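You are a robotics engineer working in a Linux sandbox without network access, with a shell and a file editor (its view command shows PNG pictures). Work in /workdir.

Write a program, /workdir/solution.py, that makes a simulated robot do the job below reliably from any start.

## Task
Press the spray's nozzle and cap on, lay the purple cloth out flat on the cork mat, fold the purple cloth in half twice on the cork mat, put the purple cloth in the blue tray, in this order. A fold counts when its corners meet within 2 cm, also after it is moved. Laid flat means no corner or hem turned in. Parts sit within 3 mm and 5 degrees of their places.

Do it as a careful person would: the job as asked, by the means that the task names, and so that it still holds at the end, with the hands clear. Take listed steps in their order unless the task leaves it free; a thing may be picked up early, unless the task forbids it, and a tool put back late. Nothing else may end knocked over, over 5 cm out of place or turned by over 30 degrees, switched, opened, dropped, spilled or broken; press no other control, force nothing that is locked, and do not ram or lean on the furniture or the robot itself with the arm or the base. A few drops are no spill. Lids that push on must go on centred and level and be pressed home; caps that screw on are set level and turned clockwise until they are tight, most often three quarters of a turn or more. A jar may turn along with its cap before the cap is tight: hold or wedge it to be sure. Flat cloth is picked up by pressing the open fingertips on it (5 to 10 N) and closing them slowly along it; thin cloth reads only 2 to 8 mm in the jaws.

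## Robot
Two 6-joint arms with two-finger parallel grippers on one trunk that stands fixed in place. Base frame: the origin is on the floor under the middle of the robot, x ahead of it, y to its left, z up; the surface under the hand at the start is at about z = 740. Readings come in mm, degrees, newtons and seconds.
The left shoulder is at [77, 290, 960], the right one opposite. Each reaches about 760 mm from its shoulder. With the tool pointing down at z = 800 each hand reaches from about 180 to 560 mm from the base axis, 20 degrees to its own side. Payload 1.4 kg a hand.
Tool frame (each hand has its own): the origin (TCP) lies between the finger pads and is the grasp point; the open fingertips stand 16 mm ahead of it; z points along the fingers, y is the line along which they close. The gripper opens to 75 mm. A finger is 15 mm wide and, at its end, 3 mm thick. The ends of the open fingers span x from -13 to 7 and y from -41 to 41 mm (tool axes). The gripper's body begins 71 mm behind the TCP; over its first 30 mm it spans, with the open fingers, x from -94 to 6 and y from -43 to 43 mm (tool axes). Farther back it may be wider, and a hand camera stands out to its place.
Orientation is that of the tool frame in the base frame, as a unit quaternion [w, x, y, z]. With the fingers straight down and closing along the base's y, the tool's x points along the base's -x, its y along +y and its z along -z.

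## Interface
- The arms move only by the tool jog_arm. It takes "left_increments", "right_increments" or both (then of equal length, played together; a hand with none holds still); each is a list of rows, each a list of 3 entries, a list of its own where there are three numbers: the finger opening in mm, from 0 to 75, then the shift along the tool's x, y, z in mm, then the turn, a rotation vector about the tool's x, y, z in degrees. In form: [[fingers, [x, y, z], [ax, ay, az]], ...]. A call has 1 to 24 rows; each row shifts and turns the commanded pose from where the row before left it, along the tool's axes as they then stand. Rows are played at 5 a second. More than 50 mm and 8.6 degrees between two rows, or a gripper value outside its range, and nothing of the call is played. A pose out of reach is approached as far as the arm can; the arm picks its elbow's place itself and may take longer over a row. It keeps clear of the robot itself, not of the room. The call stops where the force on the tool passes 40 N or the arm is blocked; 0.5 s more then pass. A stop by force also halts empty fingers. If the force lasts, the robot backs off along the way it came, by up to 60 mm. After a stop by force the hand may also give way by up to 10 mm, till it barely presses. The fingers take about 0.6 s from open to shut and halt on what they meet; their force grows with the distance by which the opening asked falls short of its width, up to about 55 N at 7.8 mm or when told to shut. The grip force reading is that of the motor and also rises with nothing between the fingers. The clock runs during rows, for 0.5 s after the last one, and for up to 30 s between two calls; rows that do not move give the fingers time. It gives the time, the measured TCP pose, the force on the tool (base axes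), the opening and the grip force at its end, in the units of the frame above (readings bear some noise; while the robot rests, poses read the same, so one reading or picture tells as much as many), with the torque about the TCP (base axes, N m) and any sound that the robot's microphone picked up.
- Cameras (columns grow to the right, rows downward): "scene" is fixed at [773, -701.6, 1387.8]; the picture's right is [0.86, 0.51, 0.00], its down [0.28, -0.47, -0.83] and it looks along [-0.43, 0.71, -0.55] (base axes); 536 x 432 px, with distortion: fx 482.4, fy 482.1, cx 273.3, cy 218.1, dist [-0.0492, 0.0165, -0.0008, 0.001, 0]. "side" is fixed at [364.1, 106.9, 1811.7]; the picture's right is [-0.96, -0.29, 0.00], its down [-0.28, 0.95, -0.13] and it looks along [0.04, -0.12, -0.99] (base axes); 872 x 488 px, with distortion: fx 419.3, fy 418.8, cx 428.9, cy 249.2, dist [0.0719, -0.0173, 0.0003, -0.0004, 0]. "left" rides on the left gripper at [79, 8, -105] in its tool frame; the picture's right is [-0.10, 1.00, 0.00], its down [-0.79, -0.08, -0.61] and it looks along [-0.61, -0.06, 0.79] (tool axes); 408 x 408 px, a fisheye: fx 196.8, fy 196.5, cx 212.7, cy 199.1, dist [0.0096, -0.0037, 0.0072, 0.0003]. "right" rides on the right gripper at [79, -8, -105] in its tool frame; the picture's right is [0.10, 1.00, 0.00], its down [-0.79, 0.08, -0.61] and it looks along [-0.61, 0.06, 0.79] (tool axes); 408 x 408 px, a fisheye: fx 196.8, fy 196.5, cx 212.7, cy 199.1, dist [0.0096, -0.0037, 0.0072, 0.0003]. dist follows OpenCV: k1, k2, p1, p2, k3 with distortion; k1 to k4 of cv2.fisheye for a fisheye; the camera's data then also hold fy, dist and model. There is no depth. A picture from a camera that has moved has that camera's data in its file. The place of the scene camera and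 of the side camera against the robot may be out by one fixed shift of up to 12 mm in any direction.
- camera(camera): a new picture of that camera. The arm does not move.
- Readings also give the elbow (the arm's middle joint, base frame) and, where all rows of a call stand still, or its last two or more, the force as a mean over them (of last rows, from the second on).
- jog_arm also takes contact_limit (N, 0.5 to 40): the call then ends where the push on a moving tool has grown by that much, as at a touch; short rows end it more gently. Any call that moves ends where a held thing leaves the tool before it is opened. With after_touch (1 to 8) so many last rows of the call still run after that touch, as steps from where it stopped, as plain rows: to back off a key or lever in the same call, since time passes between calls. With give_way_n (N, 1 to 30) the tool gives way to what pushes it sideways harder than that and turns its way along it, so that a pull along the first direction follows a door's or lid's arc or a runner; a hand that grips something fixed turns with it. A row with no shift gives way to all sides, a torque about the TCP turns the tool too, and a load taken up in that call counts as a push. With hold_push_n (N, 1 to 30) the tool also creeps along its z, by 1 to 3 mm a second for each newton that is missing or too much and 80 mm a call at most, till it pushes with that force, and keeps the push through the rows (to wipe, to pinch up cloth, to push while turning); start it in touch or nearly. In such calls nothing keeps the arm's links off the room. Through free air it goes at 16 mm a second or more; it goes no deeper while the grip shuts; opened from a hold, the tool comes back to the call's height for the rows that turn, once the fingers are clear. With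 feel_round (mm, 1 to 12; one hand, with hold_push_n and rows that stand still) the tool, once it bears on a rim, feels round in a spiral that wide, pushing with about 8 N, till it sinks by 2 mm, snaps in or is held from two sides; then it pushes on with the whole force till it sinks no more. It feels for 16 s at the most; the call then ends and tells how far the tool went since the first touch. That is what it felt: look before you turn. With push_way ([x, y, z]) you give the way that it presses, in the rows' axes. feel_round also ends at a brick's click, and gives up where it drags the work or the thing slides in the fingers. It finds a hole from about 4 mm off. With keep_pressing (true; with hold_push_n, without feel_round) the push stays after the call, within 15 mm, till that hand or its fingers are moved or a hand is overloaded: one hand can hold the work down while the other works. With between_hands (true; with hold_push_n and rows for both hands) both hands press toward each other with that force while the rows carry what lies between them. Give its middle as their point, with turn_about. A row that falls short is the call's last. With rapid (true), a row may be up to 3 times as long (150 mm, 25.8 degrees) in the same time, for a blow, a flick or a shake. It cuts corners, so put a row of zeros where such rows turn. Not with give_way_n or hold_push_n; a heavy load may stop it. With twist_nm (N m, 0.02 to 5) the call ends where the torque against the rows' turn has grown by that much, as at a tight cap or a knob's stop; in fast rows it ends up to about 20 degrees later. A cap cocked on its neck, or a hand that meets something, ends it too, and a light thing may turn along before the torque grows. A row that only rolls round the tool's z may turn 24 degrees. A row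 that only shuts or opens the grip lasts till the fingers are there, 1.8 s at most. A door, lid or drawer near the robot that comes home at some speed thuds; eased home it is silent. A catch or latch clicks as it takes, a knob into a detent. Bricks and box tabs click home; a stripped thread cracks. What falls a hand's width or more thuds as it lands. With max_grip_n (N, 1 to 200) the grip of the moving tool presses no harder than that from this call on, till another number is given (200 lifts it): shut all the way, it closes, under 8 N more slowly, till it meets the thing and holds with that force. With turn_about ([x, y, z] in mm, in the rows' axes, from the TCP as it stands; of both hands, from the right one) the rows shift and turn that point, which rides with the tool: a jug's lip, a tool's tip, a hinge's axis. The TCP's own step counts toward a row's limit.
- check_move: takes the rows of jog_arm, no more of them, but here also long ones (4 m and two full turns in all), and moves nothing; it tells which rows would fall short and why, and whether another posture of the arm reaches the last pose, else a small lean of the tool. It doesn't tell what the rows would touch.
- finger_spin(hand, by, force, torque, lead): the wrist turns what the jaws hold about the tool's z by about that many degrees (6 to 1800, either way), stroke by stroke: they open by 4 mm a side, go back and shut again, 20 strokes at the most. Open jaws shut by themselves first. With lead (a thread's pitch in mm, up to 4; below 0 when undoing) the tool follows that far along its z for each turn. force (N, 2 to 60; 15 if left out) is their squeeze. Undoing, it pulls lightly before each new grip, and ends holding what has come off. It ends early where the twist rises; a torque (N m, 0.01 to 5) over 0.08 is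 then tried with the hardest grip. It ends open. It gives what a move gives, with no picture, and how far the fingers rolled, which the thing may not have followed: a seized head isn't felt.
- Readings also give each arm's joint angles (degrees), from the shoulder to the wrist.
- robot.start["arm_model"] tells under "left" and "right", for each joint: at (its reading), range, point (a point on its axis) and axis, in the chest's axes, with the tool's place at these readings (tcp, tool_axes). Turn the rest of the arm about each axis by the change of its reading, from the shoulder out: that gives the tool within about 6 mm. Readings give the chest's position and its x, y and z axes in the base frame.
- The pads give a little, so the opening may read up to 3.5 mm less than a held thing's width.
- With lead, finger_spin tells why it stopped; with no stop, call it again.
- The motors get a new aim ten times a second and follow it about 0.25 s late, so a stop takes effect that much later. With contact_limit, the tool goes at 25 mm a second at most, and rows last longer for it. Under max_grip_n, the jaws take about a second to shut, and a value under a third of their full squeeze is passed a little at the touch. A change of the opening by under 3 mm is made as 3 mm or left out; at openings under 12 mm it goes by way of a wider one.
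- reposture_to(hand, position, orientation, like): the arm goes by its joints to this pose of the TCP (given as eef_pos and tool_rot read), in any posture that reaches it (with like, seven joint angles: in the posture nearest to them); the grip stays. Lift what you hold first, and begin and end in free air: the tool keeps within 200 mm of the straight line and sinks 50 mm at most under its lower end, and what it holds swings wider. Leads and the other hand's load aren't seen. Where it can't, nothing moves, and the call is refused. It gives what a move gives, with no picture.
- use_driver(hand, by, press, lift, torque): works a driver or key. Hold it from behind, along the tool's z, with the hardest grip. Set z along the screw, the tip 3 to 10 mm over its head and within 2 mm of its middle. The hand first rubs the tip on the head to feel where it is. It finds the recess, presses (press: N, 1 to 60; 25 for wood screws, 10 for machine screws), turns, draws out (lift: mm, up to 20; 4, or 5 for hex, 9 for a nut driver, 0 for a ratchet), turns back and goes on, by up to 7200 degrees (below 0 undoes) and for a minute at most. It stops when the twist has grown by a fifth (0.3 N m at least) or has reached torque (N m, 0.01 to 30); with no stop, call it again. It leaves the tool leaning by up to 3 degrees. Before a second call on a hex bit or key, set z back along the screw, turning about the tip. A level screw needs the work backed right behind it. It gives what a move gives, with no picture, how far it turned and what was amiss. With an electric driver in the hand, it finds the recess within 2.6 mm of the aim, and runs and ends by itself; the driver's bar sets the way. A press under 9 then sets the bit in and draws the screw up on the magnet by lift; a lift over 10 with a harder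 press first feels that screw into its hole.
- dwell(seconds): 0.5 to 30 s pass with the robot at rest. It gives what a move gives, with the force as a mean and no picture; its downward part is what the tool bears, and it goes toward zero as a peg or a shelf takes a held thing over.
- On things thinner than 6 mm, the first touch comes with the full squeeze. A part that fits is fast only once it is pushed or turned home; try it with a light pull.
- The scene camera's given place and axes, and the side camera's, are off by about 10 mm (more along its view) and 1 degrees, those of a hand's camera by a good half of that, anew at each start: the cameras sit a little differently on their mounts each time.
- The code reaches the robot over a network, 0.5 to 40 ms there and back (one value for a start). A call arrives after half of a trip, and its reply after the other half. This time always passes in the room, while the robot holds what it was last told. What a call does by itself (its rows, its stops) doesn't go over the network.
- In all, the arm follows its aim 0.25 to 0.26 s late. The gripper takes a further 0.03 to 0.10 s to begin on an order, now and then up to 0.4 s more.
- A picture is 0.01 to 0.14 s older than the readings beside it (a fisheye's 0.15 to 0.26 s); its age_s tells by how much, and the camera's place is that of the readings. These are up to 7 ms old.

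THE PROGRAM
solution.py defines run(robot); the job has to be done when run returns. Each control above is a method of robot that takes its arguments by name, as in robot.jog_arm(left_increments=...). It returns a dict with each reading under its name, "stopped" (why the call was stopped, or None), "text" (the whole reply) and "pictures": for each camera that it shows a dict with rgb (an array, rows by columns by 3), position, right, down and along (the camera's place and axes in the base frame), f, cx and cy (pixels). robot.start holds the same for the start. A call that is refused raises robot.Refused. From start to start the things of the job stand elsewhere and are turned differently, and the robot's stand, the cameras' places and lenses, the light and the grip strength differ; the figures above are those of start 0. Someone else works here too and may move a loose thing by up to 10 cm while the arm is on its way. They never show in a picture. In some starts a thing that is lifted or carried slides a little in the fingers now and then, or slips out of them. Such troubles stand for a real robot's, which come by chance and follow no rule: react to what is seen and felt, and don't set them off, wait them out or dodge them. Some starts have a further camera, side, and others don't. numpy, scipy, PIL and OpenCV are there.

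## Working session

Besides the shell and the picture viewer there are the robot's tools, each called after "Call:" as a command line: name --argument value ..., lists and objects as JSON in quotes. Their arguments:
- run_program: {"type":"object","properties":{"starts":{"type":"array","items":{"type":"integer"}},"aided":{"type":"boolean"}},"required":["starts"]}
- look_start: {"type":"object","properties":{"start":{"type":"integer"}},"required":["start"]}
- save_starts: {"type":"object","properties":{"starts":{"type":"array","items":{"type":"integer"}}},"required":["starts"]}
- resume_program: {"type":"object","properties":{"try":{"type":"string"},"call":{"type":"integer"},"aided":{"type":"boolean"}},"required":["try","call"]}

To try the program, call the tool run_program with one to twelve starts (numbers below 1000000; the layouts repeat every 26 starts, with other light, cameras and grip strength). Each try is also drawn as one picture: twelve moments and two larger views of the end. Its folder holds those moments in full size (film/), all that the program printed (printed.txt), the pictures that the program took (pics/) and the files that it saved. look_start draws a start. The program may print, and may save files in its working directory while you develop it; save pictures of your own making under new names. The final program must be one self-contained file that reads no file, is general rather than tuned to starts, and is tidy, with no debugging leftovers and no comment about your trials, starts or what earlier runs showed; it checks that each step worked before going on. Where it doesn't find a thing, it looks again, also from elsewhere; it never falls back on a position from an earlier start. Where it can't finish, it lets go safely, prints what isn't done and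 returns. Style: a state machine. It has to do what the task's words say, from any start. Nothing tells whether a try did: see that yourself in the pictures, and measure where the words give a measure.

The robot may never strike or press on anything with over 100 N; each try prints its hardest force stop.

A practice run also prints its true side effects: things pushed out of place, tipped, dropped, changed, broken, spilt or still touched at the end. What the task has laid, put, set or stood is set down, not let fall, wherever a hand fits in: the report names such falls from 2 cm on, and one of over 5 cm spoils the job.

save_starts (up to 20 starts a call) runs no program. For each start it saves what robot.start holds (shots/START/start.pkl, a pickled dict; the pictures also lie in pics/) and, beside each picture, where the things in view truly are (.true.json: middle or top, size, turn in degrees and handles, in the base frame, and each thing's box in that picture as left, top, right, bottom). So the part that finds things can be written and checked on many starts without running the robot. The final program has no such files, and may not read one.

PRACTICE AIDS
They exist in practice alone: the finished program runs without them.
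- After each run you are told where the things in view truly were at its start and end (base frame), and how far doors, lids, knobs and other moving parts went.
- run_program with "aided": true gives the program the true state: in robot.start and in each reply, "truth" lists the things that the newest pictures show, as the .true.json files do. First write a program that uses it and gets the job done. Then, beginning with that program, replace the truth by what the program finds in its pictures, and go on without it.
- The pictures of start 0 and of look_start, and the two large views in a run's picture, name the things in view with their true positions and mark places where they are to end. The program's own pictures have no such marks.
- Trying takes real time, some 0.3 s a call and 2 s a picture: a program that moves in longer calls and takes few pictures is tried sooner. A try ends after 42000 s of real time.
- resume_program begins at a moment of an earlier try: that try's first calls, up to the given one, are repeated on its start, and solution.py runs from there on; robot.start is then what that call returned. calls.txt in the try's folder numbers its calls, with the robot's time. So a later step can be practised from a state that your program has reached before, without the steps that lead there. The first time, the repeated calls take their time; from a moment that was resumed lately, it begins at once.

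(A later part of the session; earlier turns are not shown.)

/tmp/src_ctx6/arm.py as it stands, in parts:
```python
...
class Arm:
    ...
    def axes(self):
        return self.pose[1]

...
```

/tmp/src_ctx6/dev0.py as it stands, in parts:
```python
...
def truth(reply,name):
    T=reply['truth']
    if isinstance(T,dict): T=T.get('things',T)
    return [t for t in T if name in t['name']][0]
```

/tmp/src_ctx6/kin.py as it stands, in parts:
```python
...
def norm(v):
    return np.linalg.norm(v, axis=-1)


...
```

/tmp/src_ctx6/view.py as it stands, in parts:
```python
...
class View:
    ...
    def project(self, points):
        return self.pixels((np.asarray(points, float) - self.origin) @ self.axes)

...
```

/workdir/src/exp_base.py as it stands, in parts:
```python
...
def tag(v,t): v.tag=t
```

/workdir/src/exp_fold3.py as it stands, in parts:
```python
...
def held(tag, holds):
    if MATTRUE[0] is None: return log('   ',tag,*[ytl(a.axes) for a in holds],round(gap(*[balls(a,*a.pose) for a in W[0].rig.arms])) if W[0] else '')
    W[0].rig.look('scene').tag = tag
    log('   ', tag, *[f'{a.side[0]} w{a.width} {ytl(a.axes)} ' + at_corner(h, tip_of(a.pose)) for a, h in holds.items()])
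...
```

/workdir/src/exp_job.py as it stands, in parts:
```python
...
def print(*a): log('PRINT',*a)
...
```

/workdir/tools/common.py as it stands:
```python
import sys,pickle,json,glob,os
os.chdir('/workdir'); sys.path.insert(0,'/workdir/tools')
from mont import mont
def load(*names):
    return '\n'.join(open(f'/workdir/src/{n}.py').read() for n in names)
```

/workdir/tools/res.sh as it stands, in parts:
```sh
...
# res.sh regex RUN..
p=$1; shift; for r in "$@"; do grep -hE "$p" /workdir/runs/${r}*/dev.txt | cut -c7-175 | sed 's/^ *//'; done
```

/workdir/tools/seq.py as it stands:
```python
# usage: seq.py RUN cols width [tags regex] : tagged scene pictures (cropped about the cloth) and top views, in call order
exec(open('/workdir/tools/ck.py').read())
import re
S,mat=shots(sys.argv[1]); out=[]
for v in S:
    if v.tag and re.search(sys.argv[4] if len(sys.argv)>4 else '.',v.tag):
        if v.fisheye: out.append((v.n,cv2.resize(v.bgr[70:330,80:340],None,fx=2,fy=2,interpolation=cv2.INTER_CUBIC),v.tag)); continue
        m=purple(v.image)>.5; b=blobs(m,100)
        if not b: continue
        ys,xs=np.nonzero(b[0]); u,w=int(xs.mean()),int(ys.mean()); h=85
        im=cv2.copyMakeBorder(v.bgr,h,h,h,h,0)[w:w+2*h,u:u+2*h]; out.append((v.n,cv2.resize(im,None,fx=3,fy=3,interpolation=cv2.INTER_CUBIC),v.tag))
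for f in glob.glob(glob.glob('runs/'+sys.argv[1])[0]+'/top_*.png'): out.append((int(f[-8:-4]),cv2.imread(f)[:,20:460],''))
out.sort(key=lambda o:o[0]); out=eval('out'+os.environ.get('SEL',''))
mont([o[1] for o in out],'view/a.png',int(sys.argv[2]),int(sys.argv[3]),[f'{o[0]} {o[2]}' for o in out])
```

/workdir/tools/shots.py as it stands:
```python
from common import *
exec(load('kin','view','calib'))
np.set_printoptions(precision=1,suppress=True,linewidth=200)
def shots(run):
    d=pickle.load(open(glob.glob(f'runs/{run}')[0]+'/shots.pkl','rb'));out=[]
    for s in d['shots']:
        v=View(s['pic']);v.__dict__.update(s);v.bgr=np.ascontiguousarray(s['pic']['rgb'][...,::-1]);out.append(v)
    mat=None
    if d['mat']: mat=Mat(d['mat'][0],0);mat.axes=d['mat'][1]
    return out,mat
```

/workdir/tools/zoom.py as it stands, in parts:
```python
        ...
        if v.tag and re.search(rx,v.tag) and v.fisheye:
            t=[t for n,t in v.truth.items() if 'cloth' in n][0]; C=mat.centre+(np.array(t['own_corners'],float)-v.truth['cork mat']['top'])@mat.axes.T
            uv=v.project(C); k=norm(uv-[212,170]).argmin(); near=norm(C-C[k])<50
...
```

View /workdir/view/t.png

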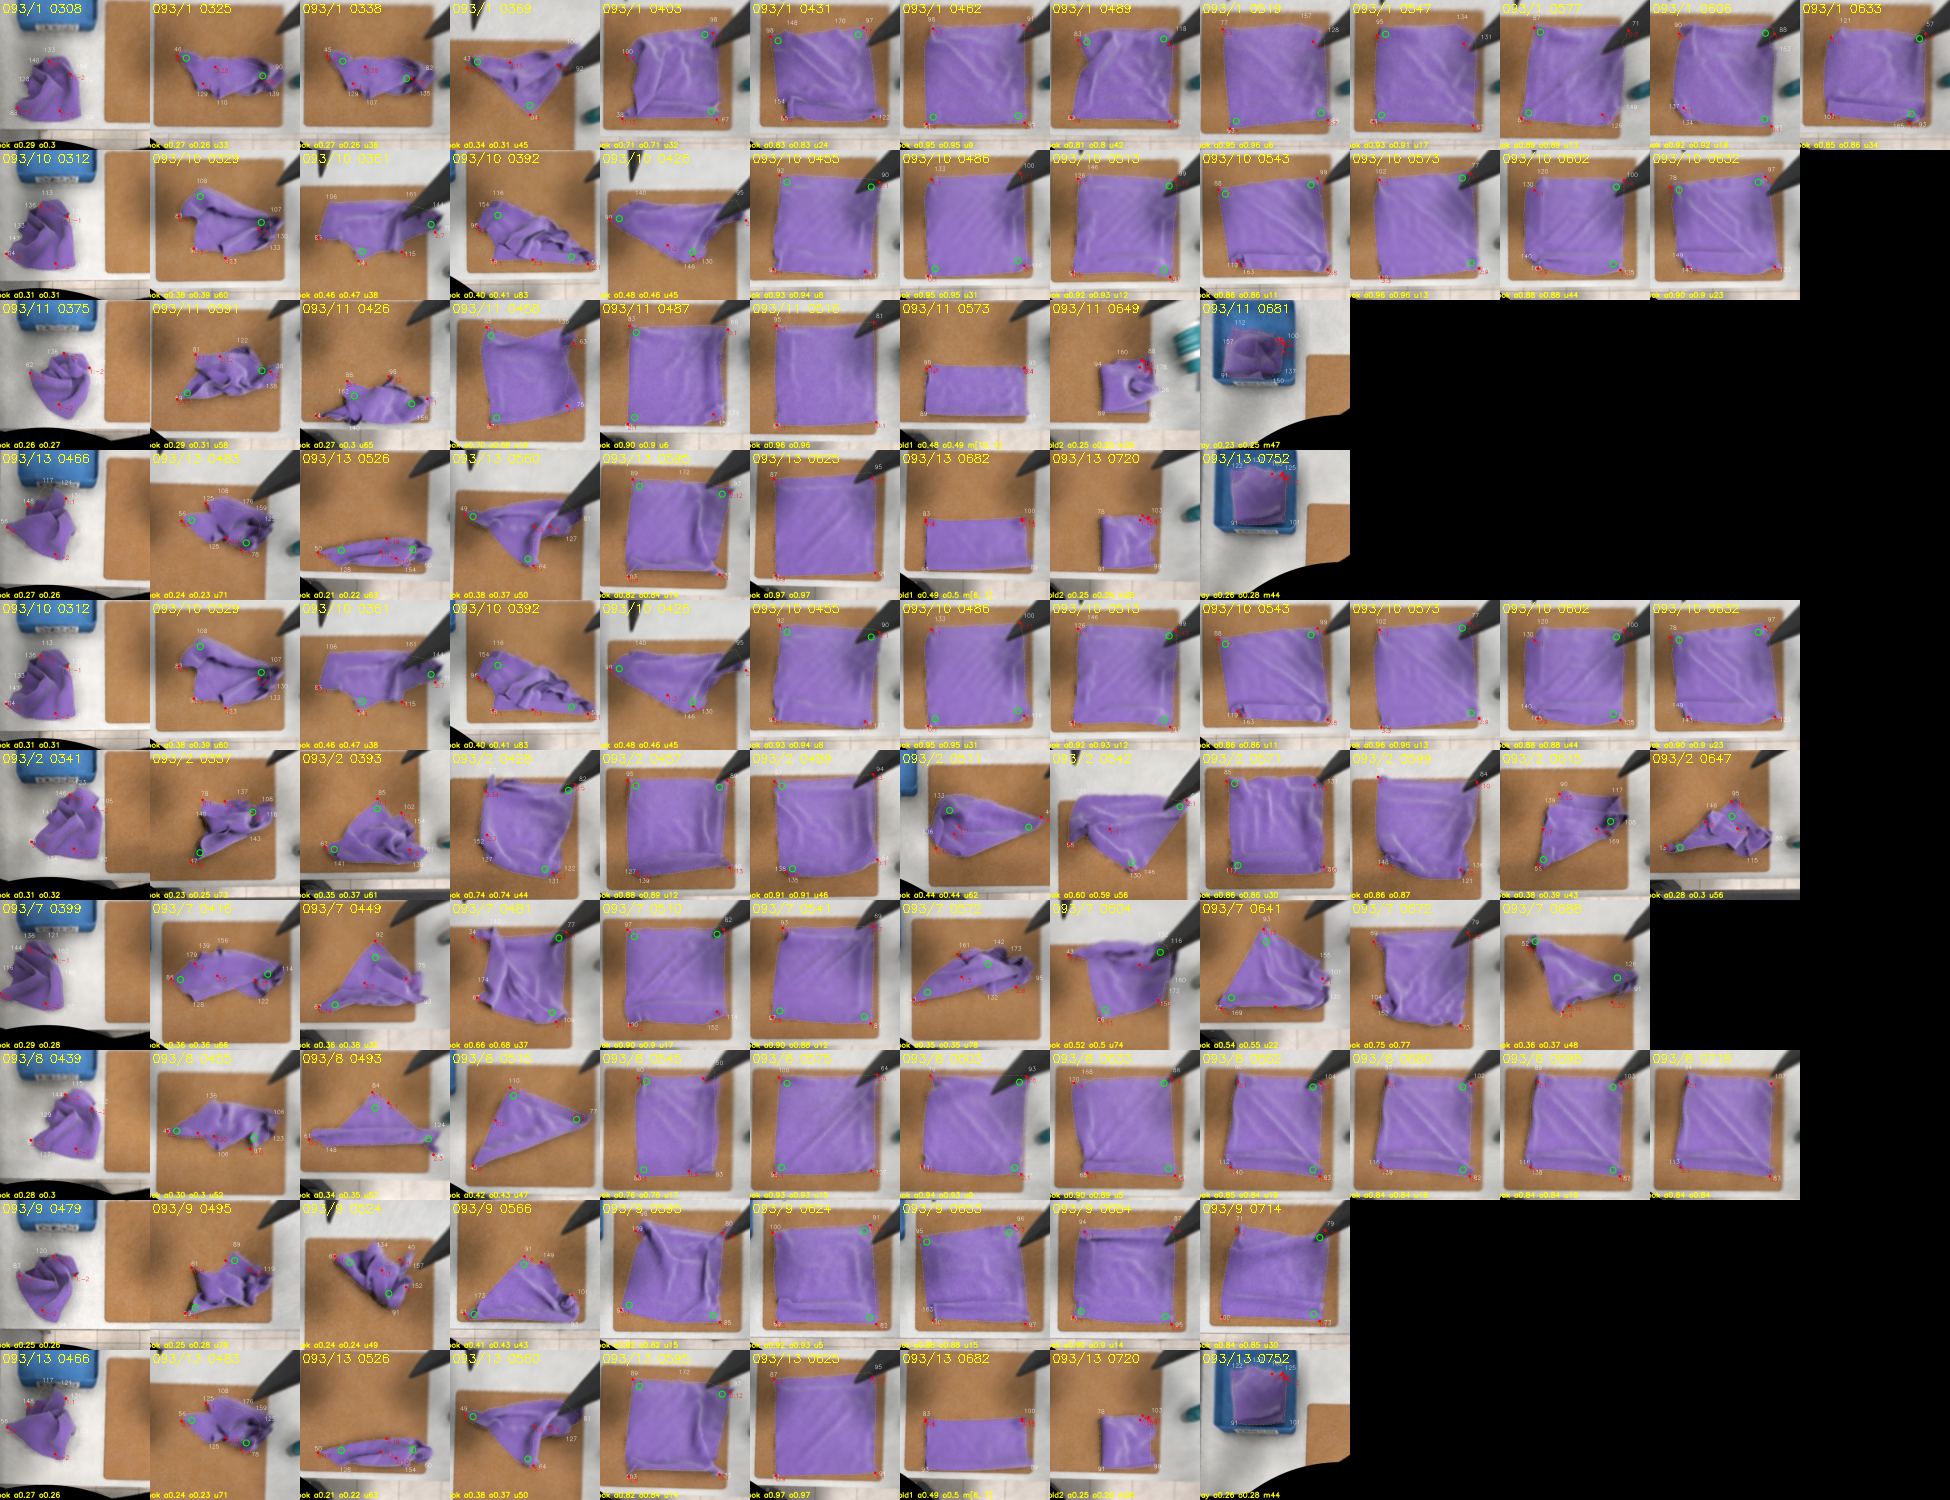

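```bash
cd /workdir; cat > tools/spreads.py <<'E'
# usage: spreads.py RUNGLOB.. : one line per spread whose result is square-like
import sys,glob,re,numpy as np
def nums(s): return [float(x) for x in re.findall(r'-?\d+\.?\d*',s)]
for g in sys.argv[1:]:
  for d in sorted(glob.glob(f'/workdir/runs/{g}*')):
    prev=None;held=None;way=None;extra=''
    for l in open(d+'/dev.txt'):
        if ' DRAW spread' in l: extra=re.sub(r"[' {}]",'',l.split('spread')[1].strip())
        if ' choose ' in l: v=nums(l.split('choose')[1]); held=(int(v[1]),int(v[3])); dep=(int(v[2]),int(v[4])); way=None
        if ' pinch ' in l: w=re.findall(r'\], (-?\d+\.\d)',l)
        if ' laid ' in l and held and way is None:
            v=nums(l.split('laid')[1]); way=int(v[0]); turn=int(v[1]); width=int(v[3])
        if 'TRUE look' in l:
            v=nums(l.split('look')[1]); o,S,Z=v[0],v[2:6],v[6:10]
            if held and way and prev and prev>.66 and (held[0]-held[1])%2:
                a,b=held; k=a if (a+1)%4==b else b
                s=[int(S[(k+i)%4]) for i in range(4)]; z=[int(Z[(k+i)%4]) for i in range(4)]
                print(d[-12:].split('/')[-1].replace('_start','/'),f'{prev:.2f}>{o:.2f}','way',way,'t',turn,'w',width,'dep',dep,'lead',s[0],'trail',s[2],'sides',s[1],s[3],'zl',z[:2],'zt',z[2:],w,extra)
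            prev=o;held=None;extra=''
E
python3 tools/spreads.py 093
```

```text
093/0 0.83>0.97 way -1 t 85 w 259 dep (27, 27) lead 288 trail 294 sides 294 280 zl [6, 2] zt [6, 1] ['2.3', '2.3'] 
093/1 0.71>0.83 way -1 t 97 w 229 dep (28, 24) lead 263 trail 274 sides 262 238 zl [1, 1] zt [6, 8] ['2.4', '1.9'] 
093/1 0.83>0.95 way 1 t 4 w 250 dep (25, 25) lead 265 trail 287 sides 280 286 zl [6, 1] zt [4, 1] ['2.2', '1.9'] 
093/1 0.95>0.80 way -1 t 0 w 258 dep (27, 28) lead 288 trail 266 sides 228 227 zl [9, 9] zt [1, 4] ['2.2', '2.7'] 
093/1 0.80>0.96 way 1 t 1 w 241 dep (27, 19) lead 267 trail 289 sides 292 234 zl [1, 3] zt [5, 7] ['1.9', '1.9'] 
093/1 0.96>0.91 way -1 t 6 w 268 dep (28, 29) lead 291 trail 255 sides 241 252 zl [3, 7] zt [1, 1] ['2.2', '2.4'] 
093/1 0.91>0.89 way 1 t 91 w 257 dep (29, 25) lead 278 trail 238 sides 267 258 zl [3, 1] zt [5, 1] ['1.9', '2.4'] 
093/1 0.89>0.92 way 1 t 85 w 252 dep (27, 22) lead 280 trail 264 sides 217 271 zl [1, 1] zt [1, 1] ['2.4', '2.4'] 
093/1 0.92>0.86 way -1 t 94 w 252 dep (28, 27) lead 230 trail 278 sides 266 225 zl [1, 1] zt [7, 1] ['2.2', '3.0'] 
093/10 0.94>0.95 way 1 t -4 w 258 dep (29, 27) lead 261 trail 283 sides 272 283 zl [1, 11] zt [1, 1] ['2.3', '1.8'] 
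093/10 0.95>0.93 way -1 t 5 w 256 dep (29, 22) lead 287 trail 286 sides 275 286 zl [1, 9] zt [1, 13] ['2.1', '2.6'] 
093/10 0.93>0.86 way -1 t 89 w 259 dep (27, 28) lead 265 trail 292 sides 218 268 zl [8, 3] zt [10, 4] ['2.3', '2.6'] 
093/10 0.86>0.96 way 1 t 6 w 265 dep (26, 26) lead 267 trail 287 sides 280 286 zl [1, 1] zt [9, 3] ['2.1', '2.3'] 
093/10 0.96>0.88 way -1 t 99 w 260 dep (29, 26) lead 242 trail 264 sides 229 264 zl [1, 9] zt [1, 4] ['2.9', '2.6'] 
093/10 0.88>0.90 way -1 t 89 w 245 dep (27, 28) lead 254 trail 281 sides 241 266 zl [1, 1] zt [10, 2] ['2.3', '2.1'] 
093/11 0.68>0.90 way 1 t 97 w 245 dep (27, 27) lead 288 trail 253 sides 252 288 zl [9, 1] zt [1, 1] ['2.2', '2.5'] 
093/11 0.90>0.96 way 1 t 90 w 266 dep (28, 28) lead 286 trail 292 sides 293 291 zl [4, 3] zt [1, 1] ['1.9', '1.9'] 
093/13 0.84>0.97 way 1 t -7 w 256 dep (27, 26) lead 289 trail 292 sides 280 283 zl [1, 17] zt [1, 9] ['2.0', '2.0'] 
093/2 0.74>0.89 way -1 t 73 w 267 dep (33, 26) lead 272 trail 292 sides 272 256 zl [13, 20] zt [9, 1] ['2.0', '2.3'] 
093/2 0.89>0.91 way 1 t -1 w 251 dep (31, 30) lead 291 trail 270 sides 250 267 zl [8, 3] zt [1, 20] ['3.8', '0.0'] 
093/2 0.86>0.87 way 1 t 94 w 261 dep (27, 29) lead 291 trail 235 sides 261 258 zl [1, 10] zt [15, 20] ['2.0', '2.0'] 
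093/7 0.68>0.90 way -1 t 88 w 232 dep (28, 28) lead 258 trail 282 sides 279 243 zl [2, 12] zt [1, 1] ['2.5', '3.7'] 
093/7 0.90>0.88 way 1 t 1 w 263 dep (28, 23) lead 264 trail 289 sides 286 263 zl [1, 7] zt [1, 8] ['1.8', '2.8'] 
093/8 0.76>0.93 way 1 t 89 w 280 dep (27, 26) lead 287 trail 284 sides 280 283 zl [6, 6] zt [1, 6] ['2.1', '2.2'] 
093/8 0.93>0.93 way 1 t 87 w 262 dep (26, 29) lead 282 trail 292 sides 267 286 zl [8, 1] zt [10, 1] ['2.7', '2.0'] 
093/8 0.93>0.89 way -1 t 89 w 269 dep (26, 28) lead 257 trail 287 sides 287 267 zl [1, 5] zt [4, 4] ['2.4', '2.0'] 
093/8 0.89>0.84 way -1 t 95 w 261 dep (28, 27) lead 263 trail 244 sides 272 252 zl [1, 1] zt [5, 1] ['2.8', '2.2'] 
093/9 0.82>0.93 way -1 t -7 w 276 dep (27, 28) lead 293 trail 288 sides 263 291 zl [1, 5] zt [6, 12] ['2.3', '1.6'] 
093/9 0.93>0.88 way -1 t 95 w 270 dep (27, 27) lead 271 trail 283 sides 250 290 zl [7, 1] zt [8, 3] ['2.0', '2.0'] 
093/9 0.88>0.90 way 1 t 6 w 253 dep (28, 26) lead 258 trail 289 sides 284 253 zl [1, 9] zt [8, 1] ['2.0', '2.3'] 
093/9 0.90>0.85 way -1 t -5 w 279 dep (28, 30) lead 287 trail 261 sides 260 268 zl [7, 1] zt [2, 2] ['2.0', '2.0'] 
```

```bash
cd /workdir && python3 - <<'E'
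import cv2,numpy as np
fs=['093_start10/top_0543','093_start10/top_0602','093_start8/top_0662','093_start9/top_0684','093_start1/top_0633','093_start2/top_0457','093_start10/top_0486','093_start1/top_0519']
ims=[cv2.imread(f'/workdir/runs/{f}.png')[:,20:460] for f in fs]
ims=[cv2.resize(i,(380,380),interpolation=cv2.INTER_AREA) for i in ims]
cv2.imwrite('/workdir/view/a.png',np.vstack([np.hstack(ims[:4]),np.hstack(ims[4:])]))
E
```

```text
(no output)
```

View /workdir/view/a.png

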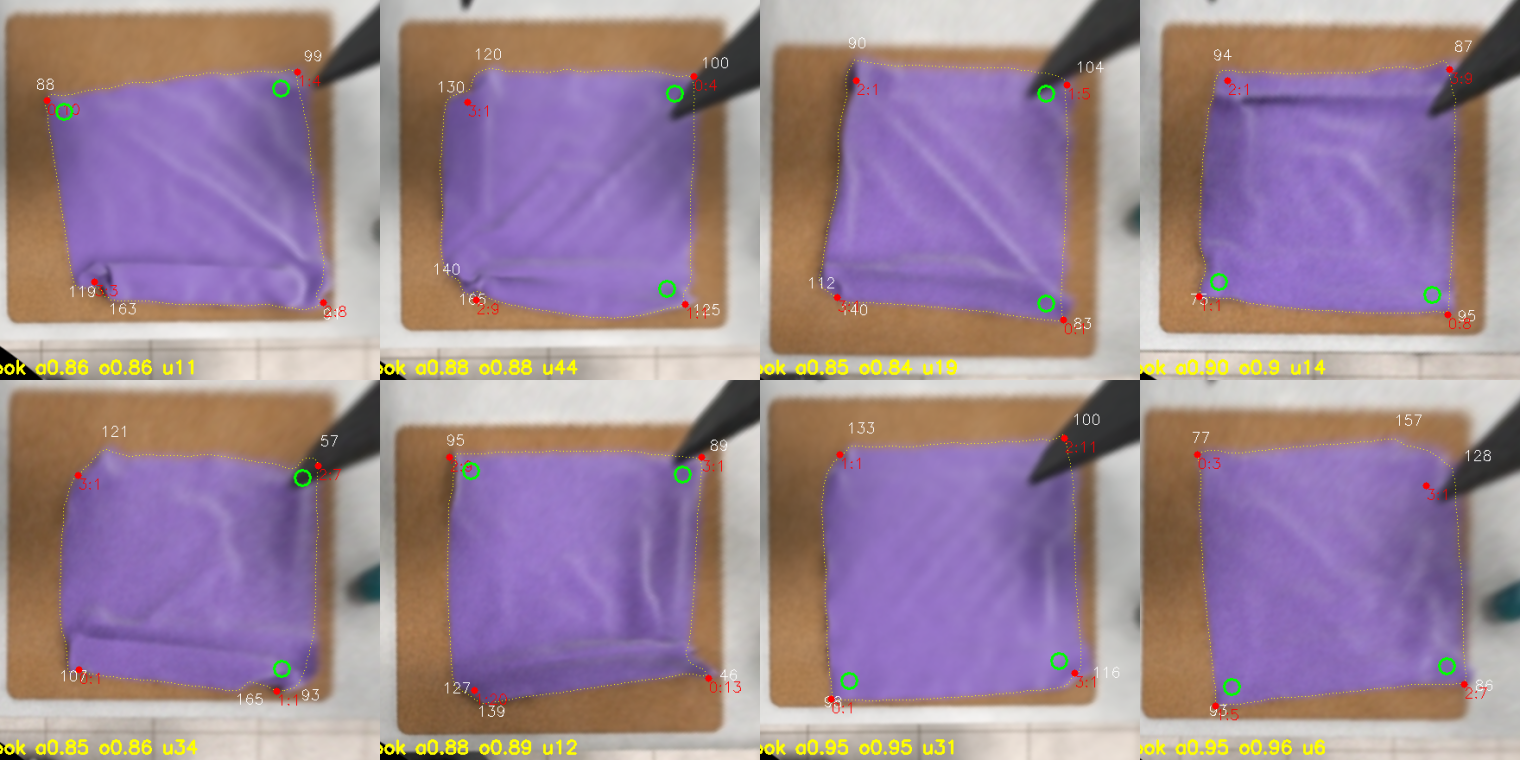

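```bash
cd /workdir && python3 tools/spreads.py 048 | python3 -c "
import sys,re,collections,numpy as np
D=collections.defaultdict(list)
for l in sys.stdin:
    p=l.split(); o=float(p[1].split('>')[1]); way=int(p[3]); t=abs(int(p[5])); lead=int(p[p.index('lead')+1]); tr=int(p[p.index('trail')+1]); s=sorted(map(int,p[p.index('sides')+1:p.index('sides')+3]))
    m=re.search(r'jaws:(\w),depth:(\d+)',l); v=m.group(1)+m.group(2) if m else 'base'
    m=re.search(r'p:(old|high)',l); pr=m.group(1) if m else '-'
    for k in (v,f'way{way} t{90*(t>45)}',pr,f'{v} way{way}'): D[k].append((o,lead>=280,tr>=280,s[0]>=275,o>=.94))
for k in sorted(D): a=np.array(D[k],float); print(k,len(a),a.mean(0).round(2))
"; cat src/clothsee.py | sed -n 1,136p
```

```text
- 4 [0.77 0.25 0.75 0.   0.25]
base 4 [0.77 0.25 0.75 0.   0.25]
base way-1 2 [0.81 0.5  0.5  0.   0.  ]
base way1 2 [0.72 0.   1.   0.   0.5 ]
high 36 [0.91 0.31 0.75 0.22 0.42]
old 26 [0.91 0.46 0.5  0.19 0.46]
r26 12 [0.93 0.25 0.75 0.08 0.58]
r26 way-1 8 [0.93 0.38 0.75 0.12 0.62]
r26 way1 4 [0.92 0.   0.75 0.   0.5 ]
t20 10 [0.91 0.6  0.6  0.5  0.6 ]
t20 way-1 5 [0.86 0.4  0.4  0.2  0.2 ]
t20 way1 5 [0.96 0.8  0.8  0.8  1.  ]
t26 18 [0.91 0.44 0.61 0.17 0.28]
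t26 way-1 7 [0.9  0.43 0.57 0.29 0.14]
t26 way1 11 [0.91 0.45 0.64 0.09 0.36]
way-1 t0 15 [0.91 0.4  0.73 0.13 0.47]
way-1 t90 19 [0.88 0.26 0.53 0.16 0.16]
way1 t0 25 [0.92 0.36 0.72 0.28 0.6 ]
way1 t90 7 [0.89 0.57 0.57 0.14 0.43]
y24 22 [0.9  0.27 0.64 0.18 0.41]
y24 way-1 12 [0.89 0.17 0.67 0.08 0.25]
y24 way1 10 [0.92 0.4  0.6  0.3  0.6 ]


# ---------------------------------------------------------------- seeing the cloth

SIDE = 297.0


def purple(image):
    """How purple each pixel is, from 0 to 1."""
    red, green, blue = np.moveaxis(image / (image.sum(-1, keepdims=True) + 0.08), -1, 0)
    return np.clip(np.minimum((red + blue) / 2.0 - green, 3.0 * (np.minimum(red, blue) - green)) / 0.075, 0.0, 1.0)


def bare(image):
    """How surely each pixel shows the bench, the mat or the tray, from 0 to 1."""
    return (1.0 - purple(image)) * ((image.max(-1) > 0.55) | (image[..., 0] > 1.5 * image[..., 2] + 0.05))


class TopMap:
    """A plan of the bench at 1 mm a cell; rows run along x and columns along y."""

    def __init__(self, low, high):
        self.low = np.asarray(low, float)[:2]
        x, y = np.meshgrid(np.arange(low[0], high[0]), np.arange(low[1], high[1]), indexing="ij")
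        self.xy = np.stack([x, y], -1)

    def of(self, view, image, z):
        return view.sample(image, np.dstack([self.xy, np.full(self.xy.shape[:2], z)]))


def cloth_map(views, plan, z=MAT_Z + 2.0):
    """Cells that some view shows purple and none shows as bare bench, mat or tray."""
    cloth, ground = (np.max([plan.of(view, kind(view.image), z) for view in views], axis=0) for kind in (purple, bare))
    return (cloth > 0.5) & (ground < 0.5)


class Outline:
    """The cloth's outline on the bench, as points 1 mm apart, with its convex corners."""

    def __init__(self, mask, plan, views):
        self.mask, self.plan, self.views = mask, plan, views
        contour = max(cv2.findContours(mask.astype(np.uint8), cv2.RETR_EXTERNAL, cv2.CHAIN_APPROX_NONE)[0], key=len)
        points = ndimage.gaussian_filter1d(contour[:, 0, ::-1] + plan.low, 1.5, axis=0, mode="wrap")
        points = np.vstack([points, points[:1]])
        length = np.concatenate([[0.0], np.cumsum(norm(np.diff(points, axis=0)))])
        steps = np.arange(0.0, length[-1], 1.0)
        self.points = np.column_stack([np.interp(steps, length, column) for column in points.T] + [0 * steps + MAT_Z])
        self.area = cv2.contourArea(contour) / SIDE ** 2
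        self.centre = at_height(plan.xy[mask].mean(0), MAT_Z)
        if self.turning(20).sum() < 0:
            self.points = self.points[::-1]
        turning = self.turning(22)
        peaks = (turning == ndimage.maximum_filter1d(turning, 41, mode="wrap")) & (turning > 28.0)
        self.corners = [Corner(self, index) for index in np.flatnonzero(peaks)]

    def turning(self, reach):
        ahead = np.roll(self.points, -reach, 0) - self.points
        return wrap(heading(ahead) - heading(np.roll(ahead, reach, 0)))

    def stretch(self, first, last):
        return self.points[np.arange(first, last) % len(self.points)]


class Corner:
    """A convex corner of the outline: its point, its inner angle and the direction into the cloth."""

    def __init__(self, outline, index):
        self.index = index
        self.point = outline.points[index]
        back, ahead = outline.stretch(index - 40, index - 8)[::-1], outline.stretch(index + 8, index + 40)
        self.sides = [unit(side[16:].mean(0) - side[:16].mean(0)) for side in (back, ahead)]
        self.angle = np.degrees(np.arccos(np.clip(self.sides[0] @ self.sides[1], -1.0, 1.0)))
        self.inward = unit(unit(back.mean(0) - self.point) + unit(ahead.mean(0) - self.point))


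class Quad:
    """Four straight lines fitted to an outline. The corners run anticlockwise."""

    def __init__(self, outline):
        points = outline.points
        box = np.pad(cv2.boxPoints(cv2.minAreaRect(points[:, :2].astype(np.float32))), [(0, 0), (0, 1)], constant_values=MAT_Z)
        corners = box[np.argsort(heading(box - box.mean(0)))].astype(float)
        for _ in range(4):
            ways = np.roll(corners, -1, 0) - corners
            share = ((points[:, None] - corners) * ways).sum(-1) / norm(ways) ** 2
            off = np.cross(points[:, None] - corners, unit(ways))[..., 2]
            lines = []
            for k in range(4):
                near = (np.abs(off).argmin(1) == k) & (np.abs(share[:, k] - 0.5) < 0.42)
                slope, shift = np.polyfit(share[near, k], off[near, k], 1) if near.sum() > 20 else (0.0, 0.0)
                out = np.cross(unit(ways[k]), UP)
                lines.append((corners[k] + shift * out, ways[k] + slope * out))
            corners = np.array([p + u * np.cross(q - p, v)[2] / np.cross(u, v)[2] for (p, u), (q, v) in zip(lines[-1:] + lines, lines)])
        self.corners, self.centre = corners, corners.mean(0)
        self.ways = np.roll(corners, -1, 0) - corners
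        self.sides = norm(self.ways)
        self.gaps = norm(points[:, None] - corners).min(0)
        self.wobble = np.abs(off).min(1).max()


def reach_of(view, point, way, aside):
    """How far the cloth reaches from a point near its middle along a way, on lines moved aside by up to a vector."""
    steps = np.arange(85.0, 200.0, 0.5)
    points = point + steps[:, None] * way + np.linspace(0.0, 1.0, 7)[:, None, None] * aside
    red, _, blue = np.moveaxis(view.image, -1, 0)
    cork = view.sample((red - blue) / (red + blue + 0.05), points) > 0.12
    bench = view.sample(bare(view.image), points) > 0.85
    return float(np.median(steps[(cork | bench).argmax(1)]))


class Tray:
    """The blue tray: a square with a low rim."""

    HALF, FLOOR, RIM = 108.0, 744.0, 770.0

    def __init__(self, centre, yaw):
        self.centre, self.axes = at_height(centre, self.FLOOR), rot(2, yaw)

    @classmethod
    def find(cls, views, mat):
        """The tray, if the views together show all of it."""
        plan = TopMap(mat.centre - [250.0, 100.0, 0.0], mat.centre + [480.0, 620.0, 0.0])
        mask = np.zeros(plan.xy.shape[:2], bool)
        for view in views:
            red, green, blue = np.moveaxis(view.image / (view.image.sum(-1, keepdims=True) + 0.1), -1, 0)
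            shown = ((green - red > 0.05) & (blue - green > 0.06)).astype(np.float32)
            mask |= (plan.of(view, shown, cls.FLOOR) > 0.5) & (plan.of(view, shown, cls.RIM) > 0.5)
        patches = blobs(mask, 5000)
        if not patches:
            return None
        centre, sides, yaw = cv2.minAreaRect(plan.xy[patches[0]].astype(np.float32))
        log('   tray', np.array(centre) - mat.centre[:2], np.array(sides), yaw)
        return cls(centre, (yaw + 45.0) % 90.0 - 45.0) if np.abs(np.array(sides) - 2.0 * cls.HALF).max() < 22.0 else None

    def local(self, points):
        return ((points - self.centre) @ self.axes)[..., :2]
```

```bash
cd /workdir && for r in 091_start3 092_start3 093_start13; do echo == $r; grep -h "DAB\|MISS2\|VARIANT\|DRAW" runs/$r*/dev.txt | grep -v "spread\|fold1" | cut -c1-170; done; ls runs | tail -20 | tr '\n' ' '; tools/py tools/seq.py 093_start6 4 380 'laid|rake|tow|free' ; python3 -c "
import cv2;print(cv2.imread('/workdir/view/a.png').shape)"
```

```text
== 091_start3
[303]    MISS2 fold2 max 17 first ['[6,1,2]', '[-6,-6,-2]'] second ['[-2,0,-16]', '[10,7,-12]']
[332]    MISS2 tray max 28 first ['[20,20,-2]', '[-4,-9,-5]'] second ['[-12,-18,-11]', '[12,11,-8]']
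== 092_start3
[323]     rake w8.7 (-3, 26, 2) grip [27,-118,0] DAB-C [3,0,15] [-4,-2,13] [6,6,2] max 16
[325]     tow w3.1 (0, 24, -1) grip [13,-121,-27] DAB-C [6,2,14] [0,1,12] [10,9,2] max 16
[327]     tow w3.1 (0, 25, -1) grip [21,-117,-47] DAB-C [7,0,15] [0,-1,12] [10,9,2] max 17
[329]     tow w3.1 (1, 36, -1) grip [30,-112,-35] DAB-C [12,4,20] [5,2,18] [11,12,4] max 23
[331]     tow w3.1 (-29, 40, 16) grip [-3,-127,-6] DAB-C [11,-4,11] [4,-5,10] [15,9,3] max 19
[334]     free w19.9 (-30, 39, 18) grip [0,-136,-40] DAB-C [10,-3,11] [3,-5,10] [14,9,3] max 19
[340]    MISS2 tray max 19 first ['[7,2,1]', '[-14,-9,-3]'] second ['[-10,3,-11]', '[11,14,-7]']
== 093_start13
[683] DRAW fold2 {'depth2': 20.0}
[720]    MISS2 fold2 max 26 first ['[-8,24,8]', '[-8,-16,4]'] second ['[4,-23,-10]', '[4,17,-6]']
[735]     rake w6.1 (0, 26, 1) grip [28,-123,9] DAB-C [2,32,8] [9,3,0] [8,16,-6] max 32
[737]     tow w2.0 (1, 24, -1) grip [14,-138,-12] DAB-C [13,38,1] [18,8,-7] [13,13,-9] max 39
[739]     tow w2.0 (0, 26, -2) grip [17,-136,-31] DAB-C [11,39,4] [17,11,-8] [11,15,-8] max 40
[741]     tow w2.0 (0, 30, -1) grip [34,-122,7] DAB-C [6,36,-19] [15,8,-12] [7,10,-15] max 41
[743]     tow w2.0 (-8, 40, 8) grip [21,-136,-9] DAB-C [13,43,3] [16,10,-4] [11,15,-7] max 44
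[746]     free w20.0 (-9, 42, 9) grip [10,-151,-61] DAB-C [14,42,2] [17,10,-4] [11,15,-7] max 44
[752]    MISS2 tray max 44 first ['[-3,32,6]', '[-11,-15,7]'] second ['[-14,-42,-2]', '[-6,5,-3]']
085_start3 086_start3 087_start3 088_start3 089_start3 090_start3 091_start3 092_start3 093_start0 093_start1 093_start10 093_start11 093_start13 093_start2 093_start4 093_start5 093_start6 093_start7 093_start8 093_start9 (1900, 1520, 3)
```

View /workdir/view/a.png

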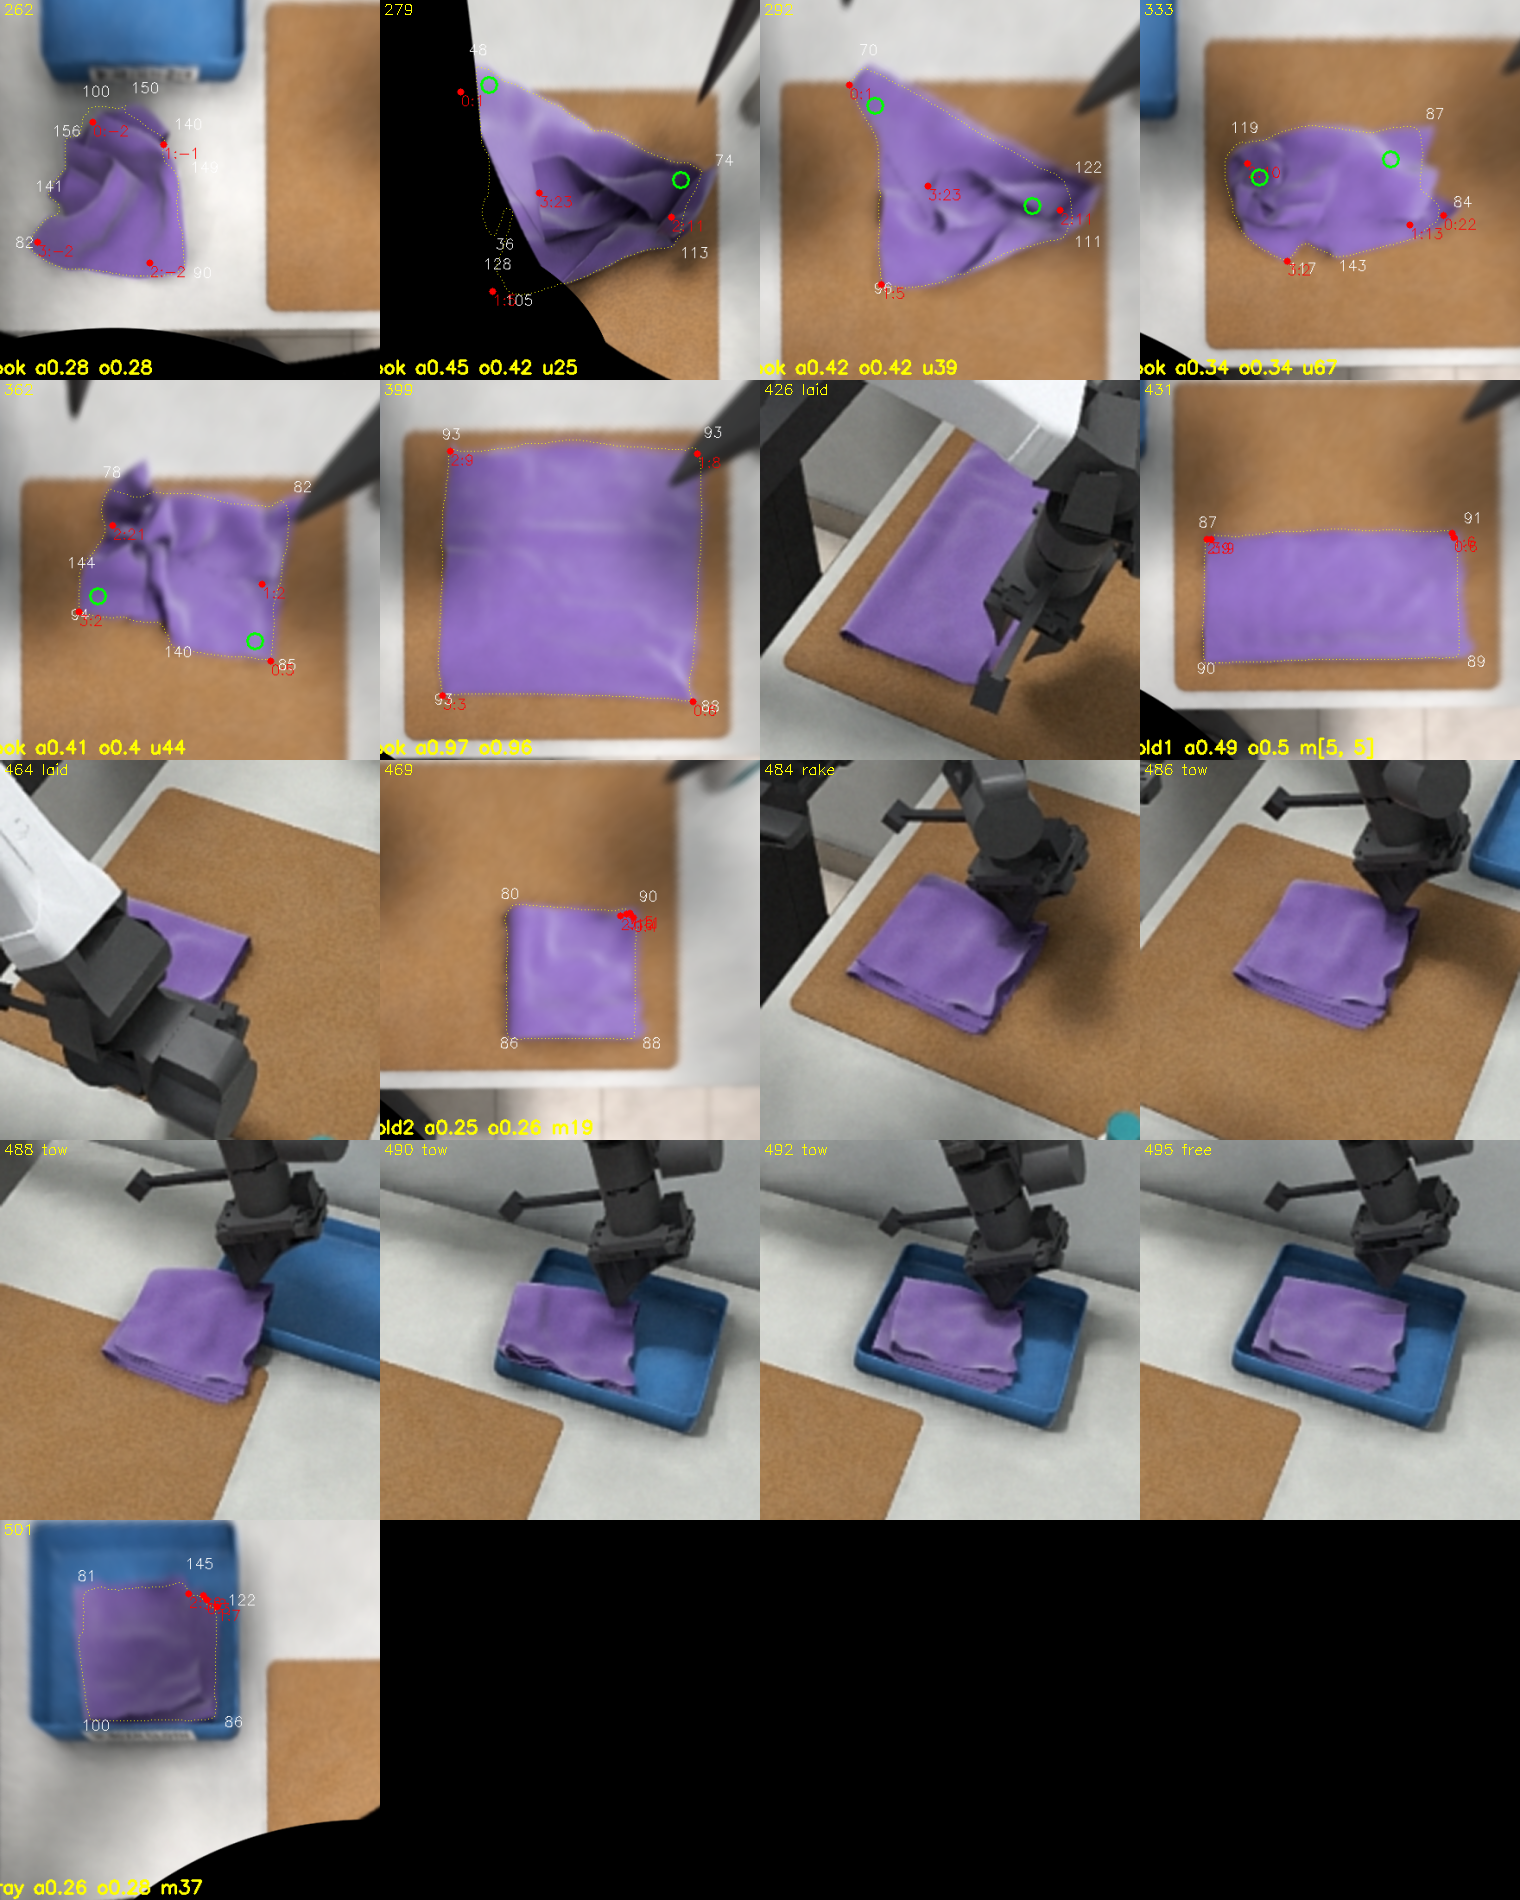

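```bash
cd /workdir && cat > /tmp/c.py <<'E'
import glob,pickle,builtins
from shots import *
out=[]
for d in sorted(glob.glob('/workdir/runs/0[34]*')):
    try: S,mat=shots(d.split('/')[-1])
    except Exception as e: continue
    for v in S:
        if v.tag.startswith('close_'):
            t=[t for n,t in v.truth.items() if 'cloth' in n][0]
            C=mat.centre+(np.array(t['own_corners'],float)-v.truth['cork mat']['top'])@mat.axes.T
            tip=min((a[0][0] for a in v.arms.values()),key=lambda p:norm(p-v.origin))
            near=C[norm(C-tip)<130]
            if len(near)<2: continue
            u=v.project(near); c=np.int32(u.mean(0)); im=cv2.copyMakeBorder(v.bgr,60,60,60,60,0)[c[1]:c[1]+120,c[0]:c[0]+120]
            im=cv2.resize(im,None,fx=2.5,fy=2.5,interpolation=cv2.INTER_CUBIC)
            for p in u: cv2.circle(im,tuple(np.int32((p-c+60.5)*2.5)),2,(0,0,255),-1)
            cv2.putText(im,f'{d[-11:]} {len(near)} m{int(norm(near[:,None]-near).max())}',(3,14),0,.5,(0,255,255),1); out.append(im)
print(len(out)); out=out[:20]; out+=[out[0]*0]*(-len(out)%5)
cv2.imwrite('/workdir/view/a.png',np.vstack([np.hstack(out[i:i+5]) for i in range(0,len(out),5)]))
E
tools/py /tmp/c.py
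```

```text
7
```

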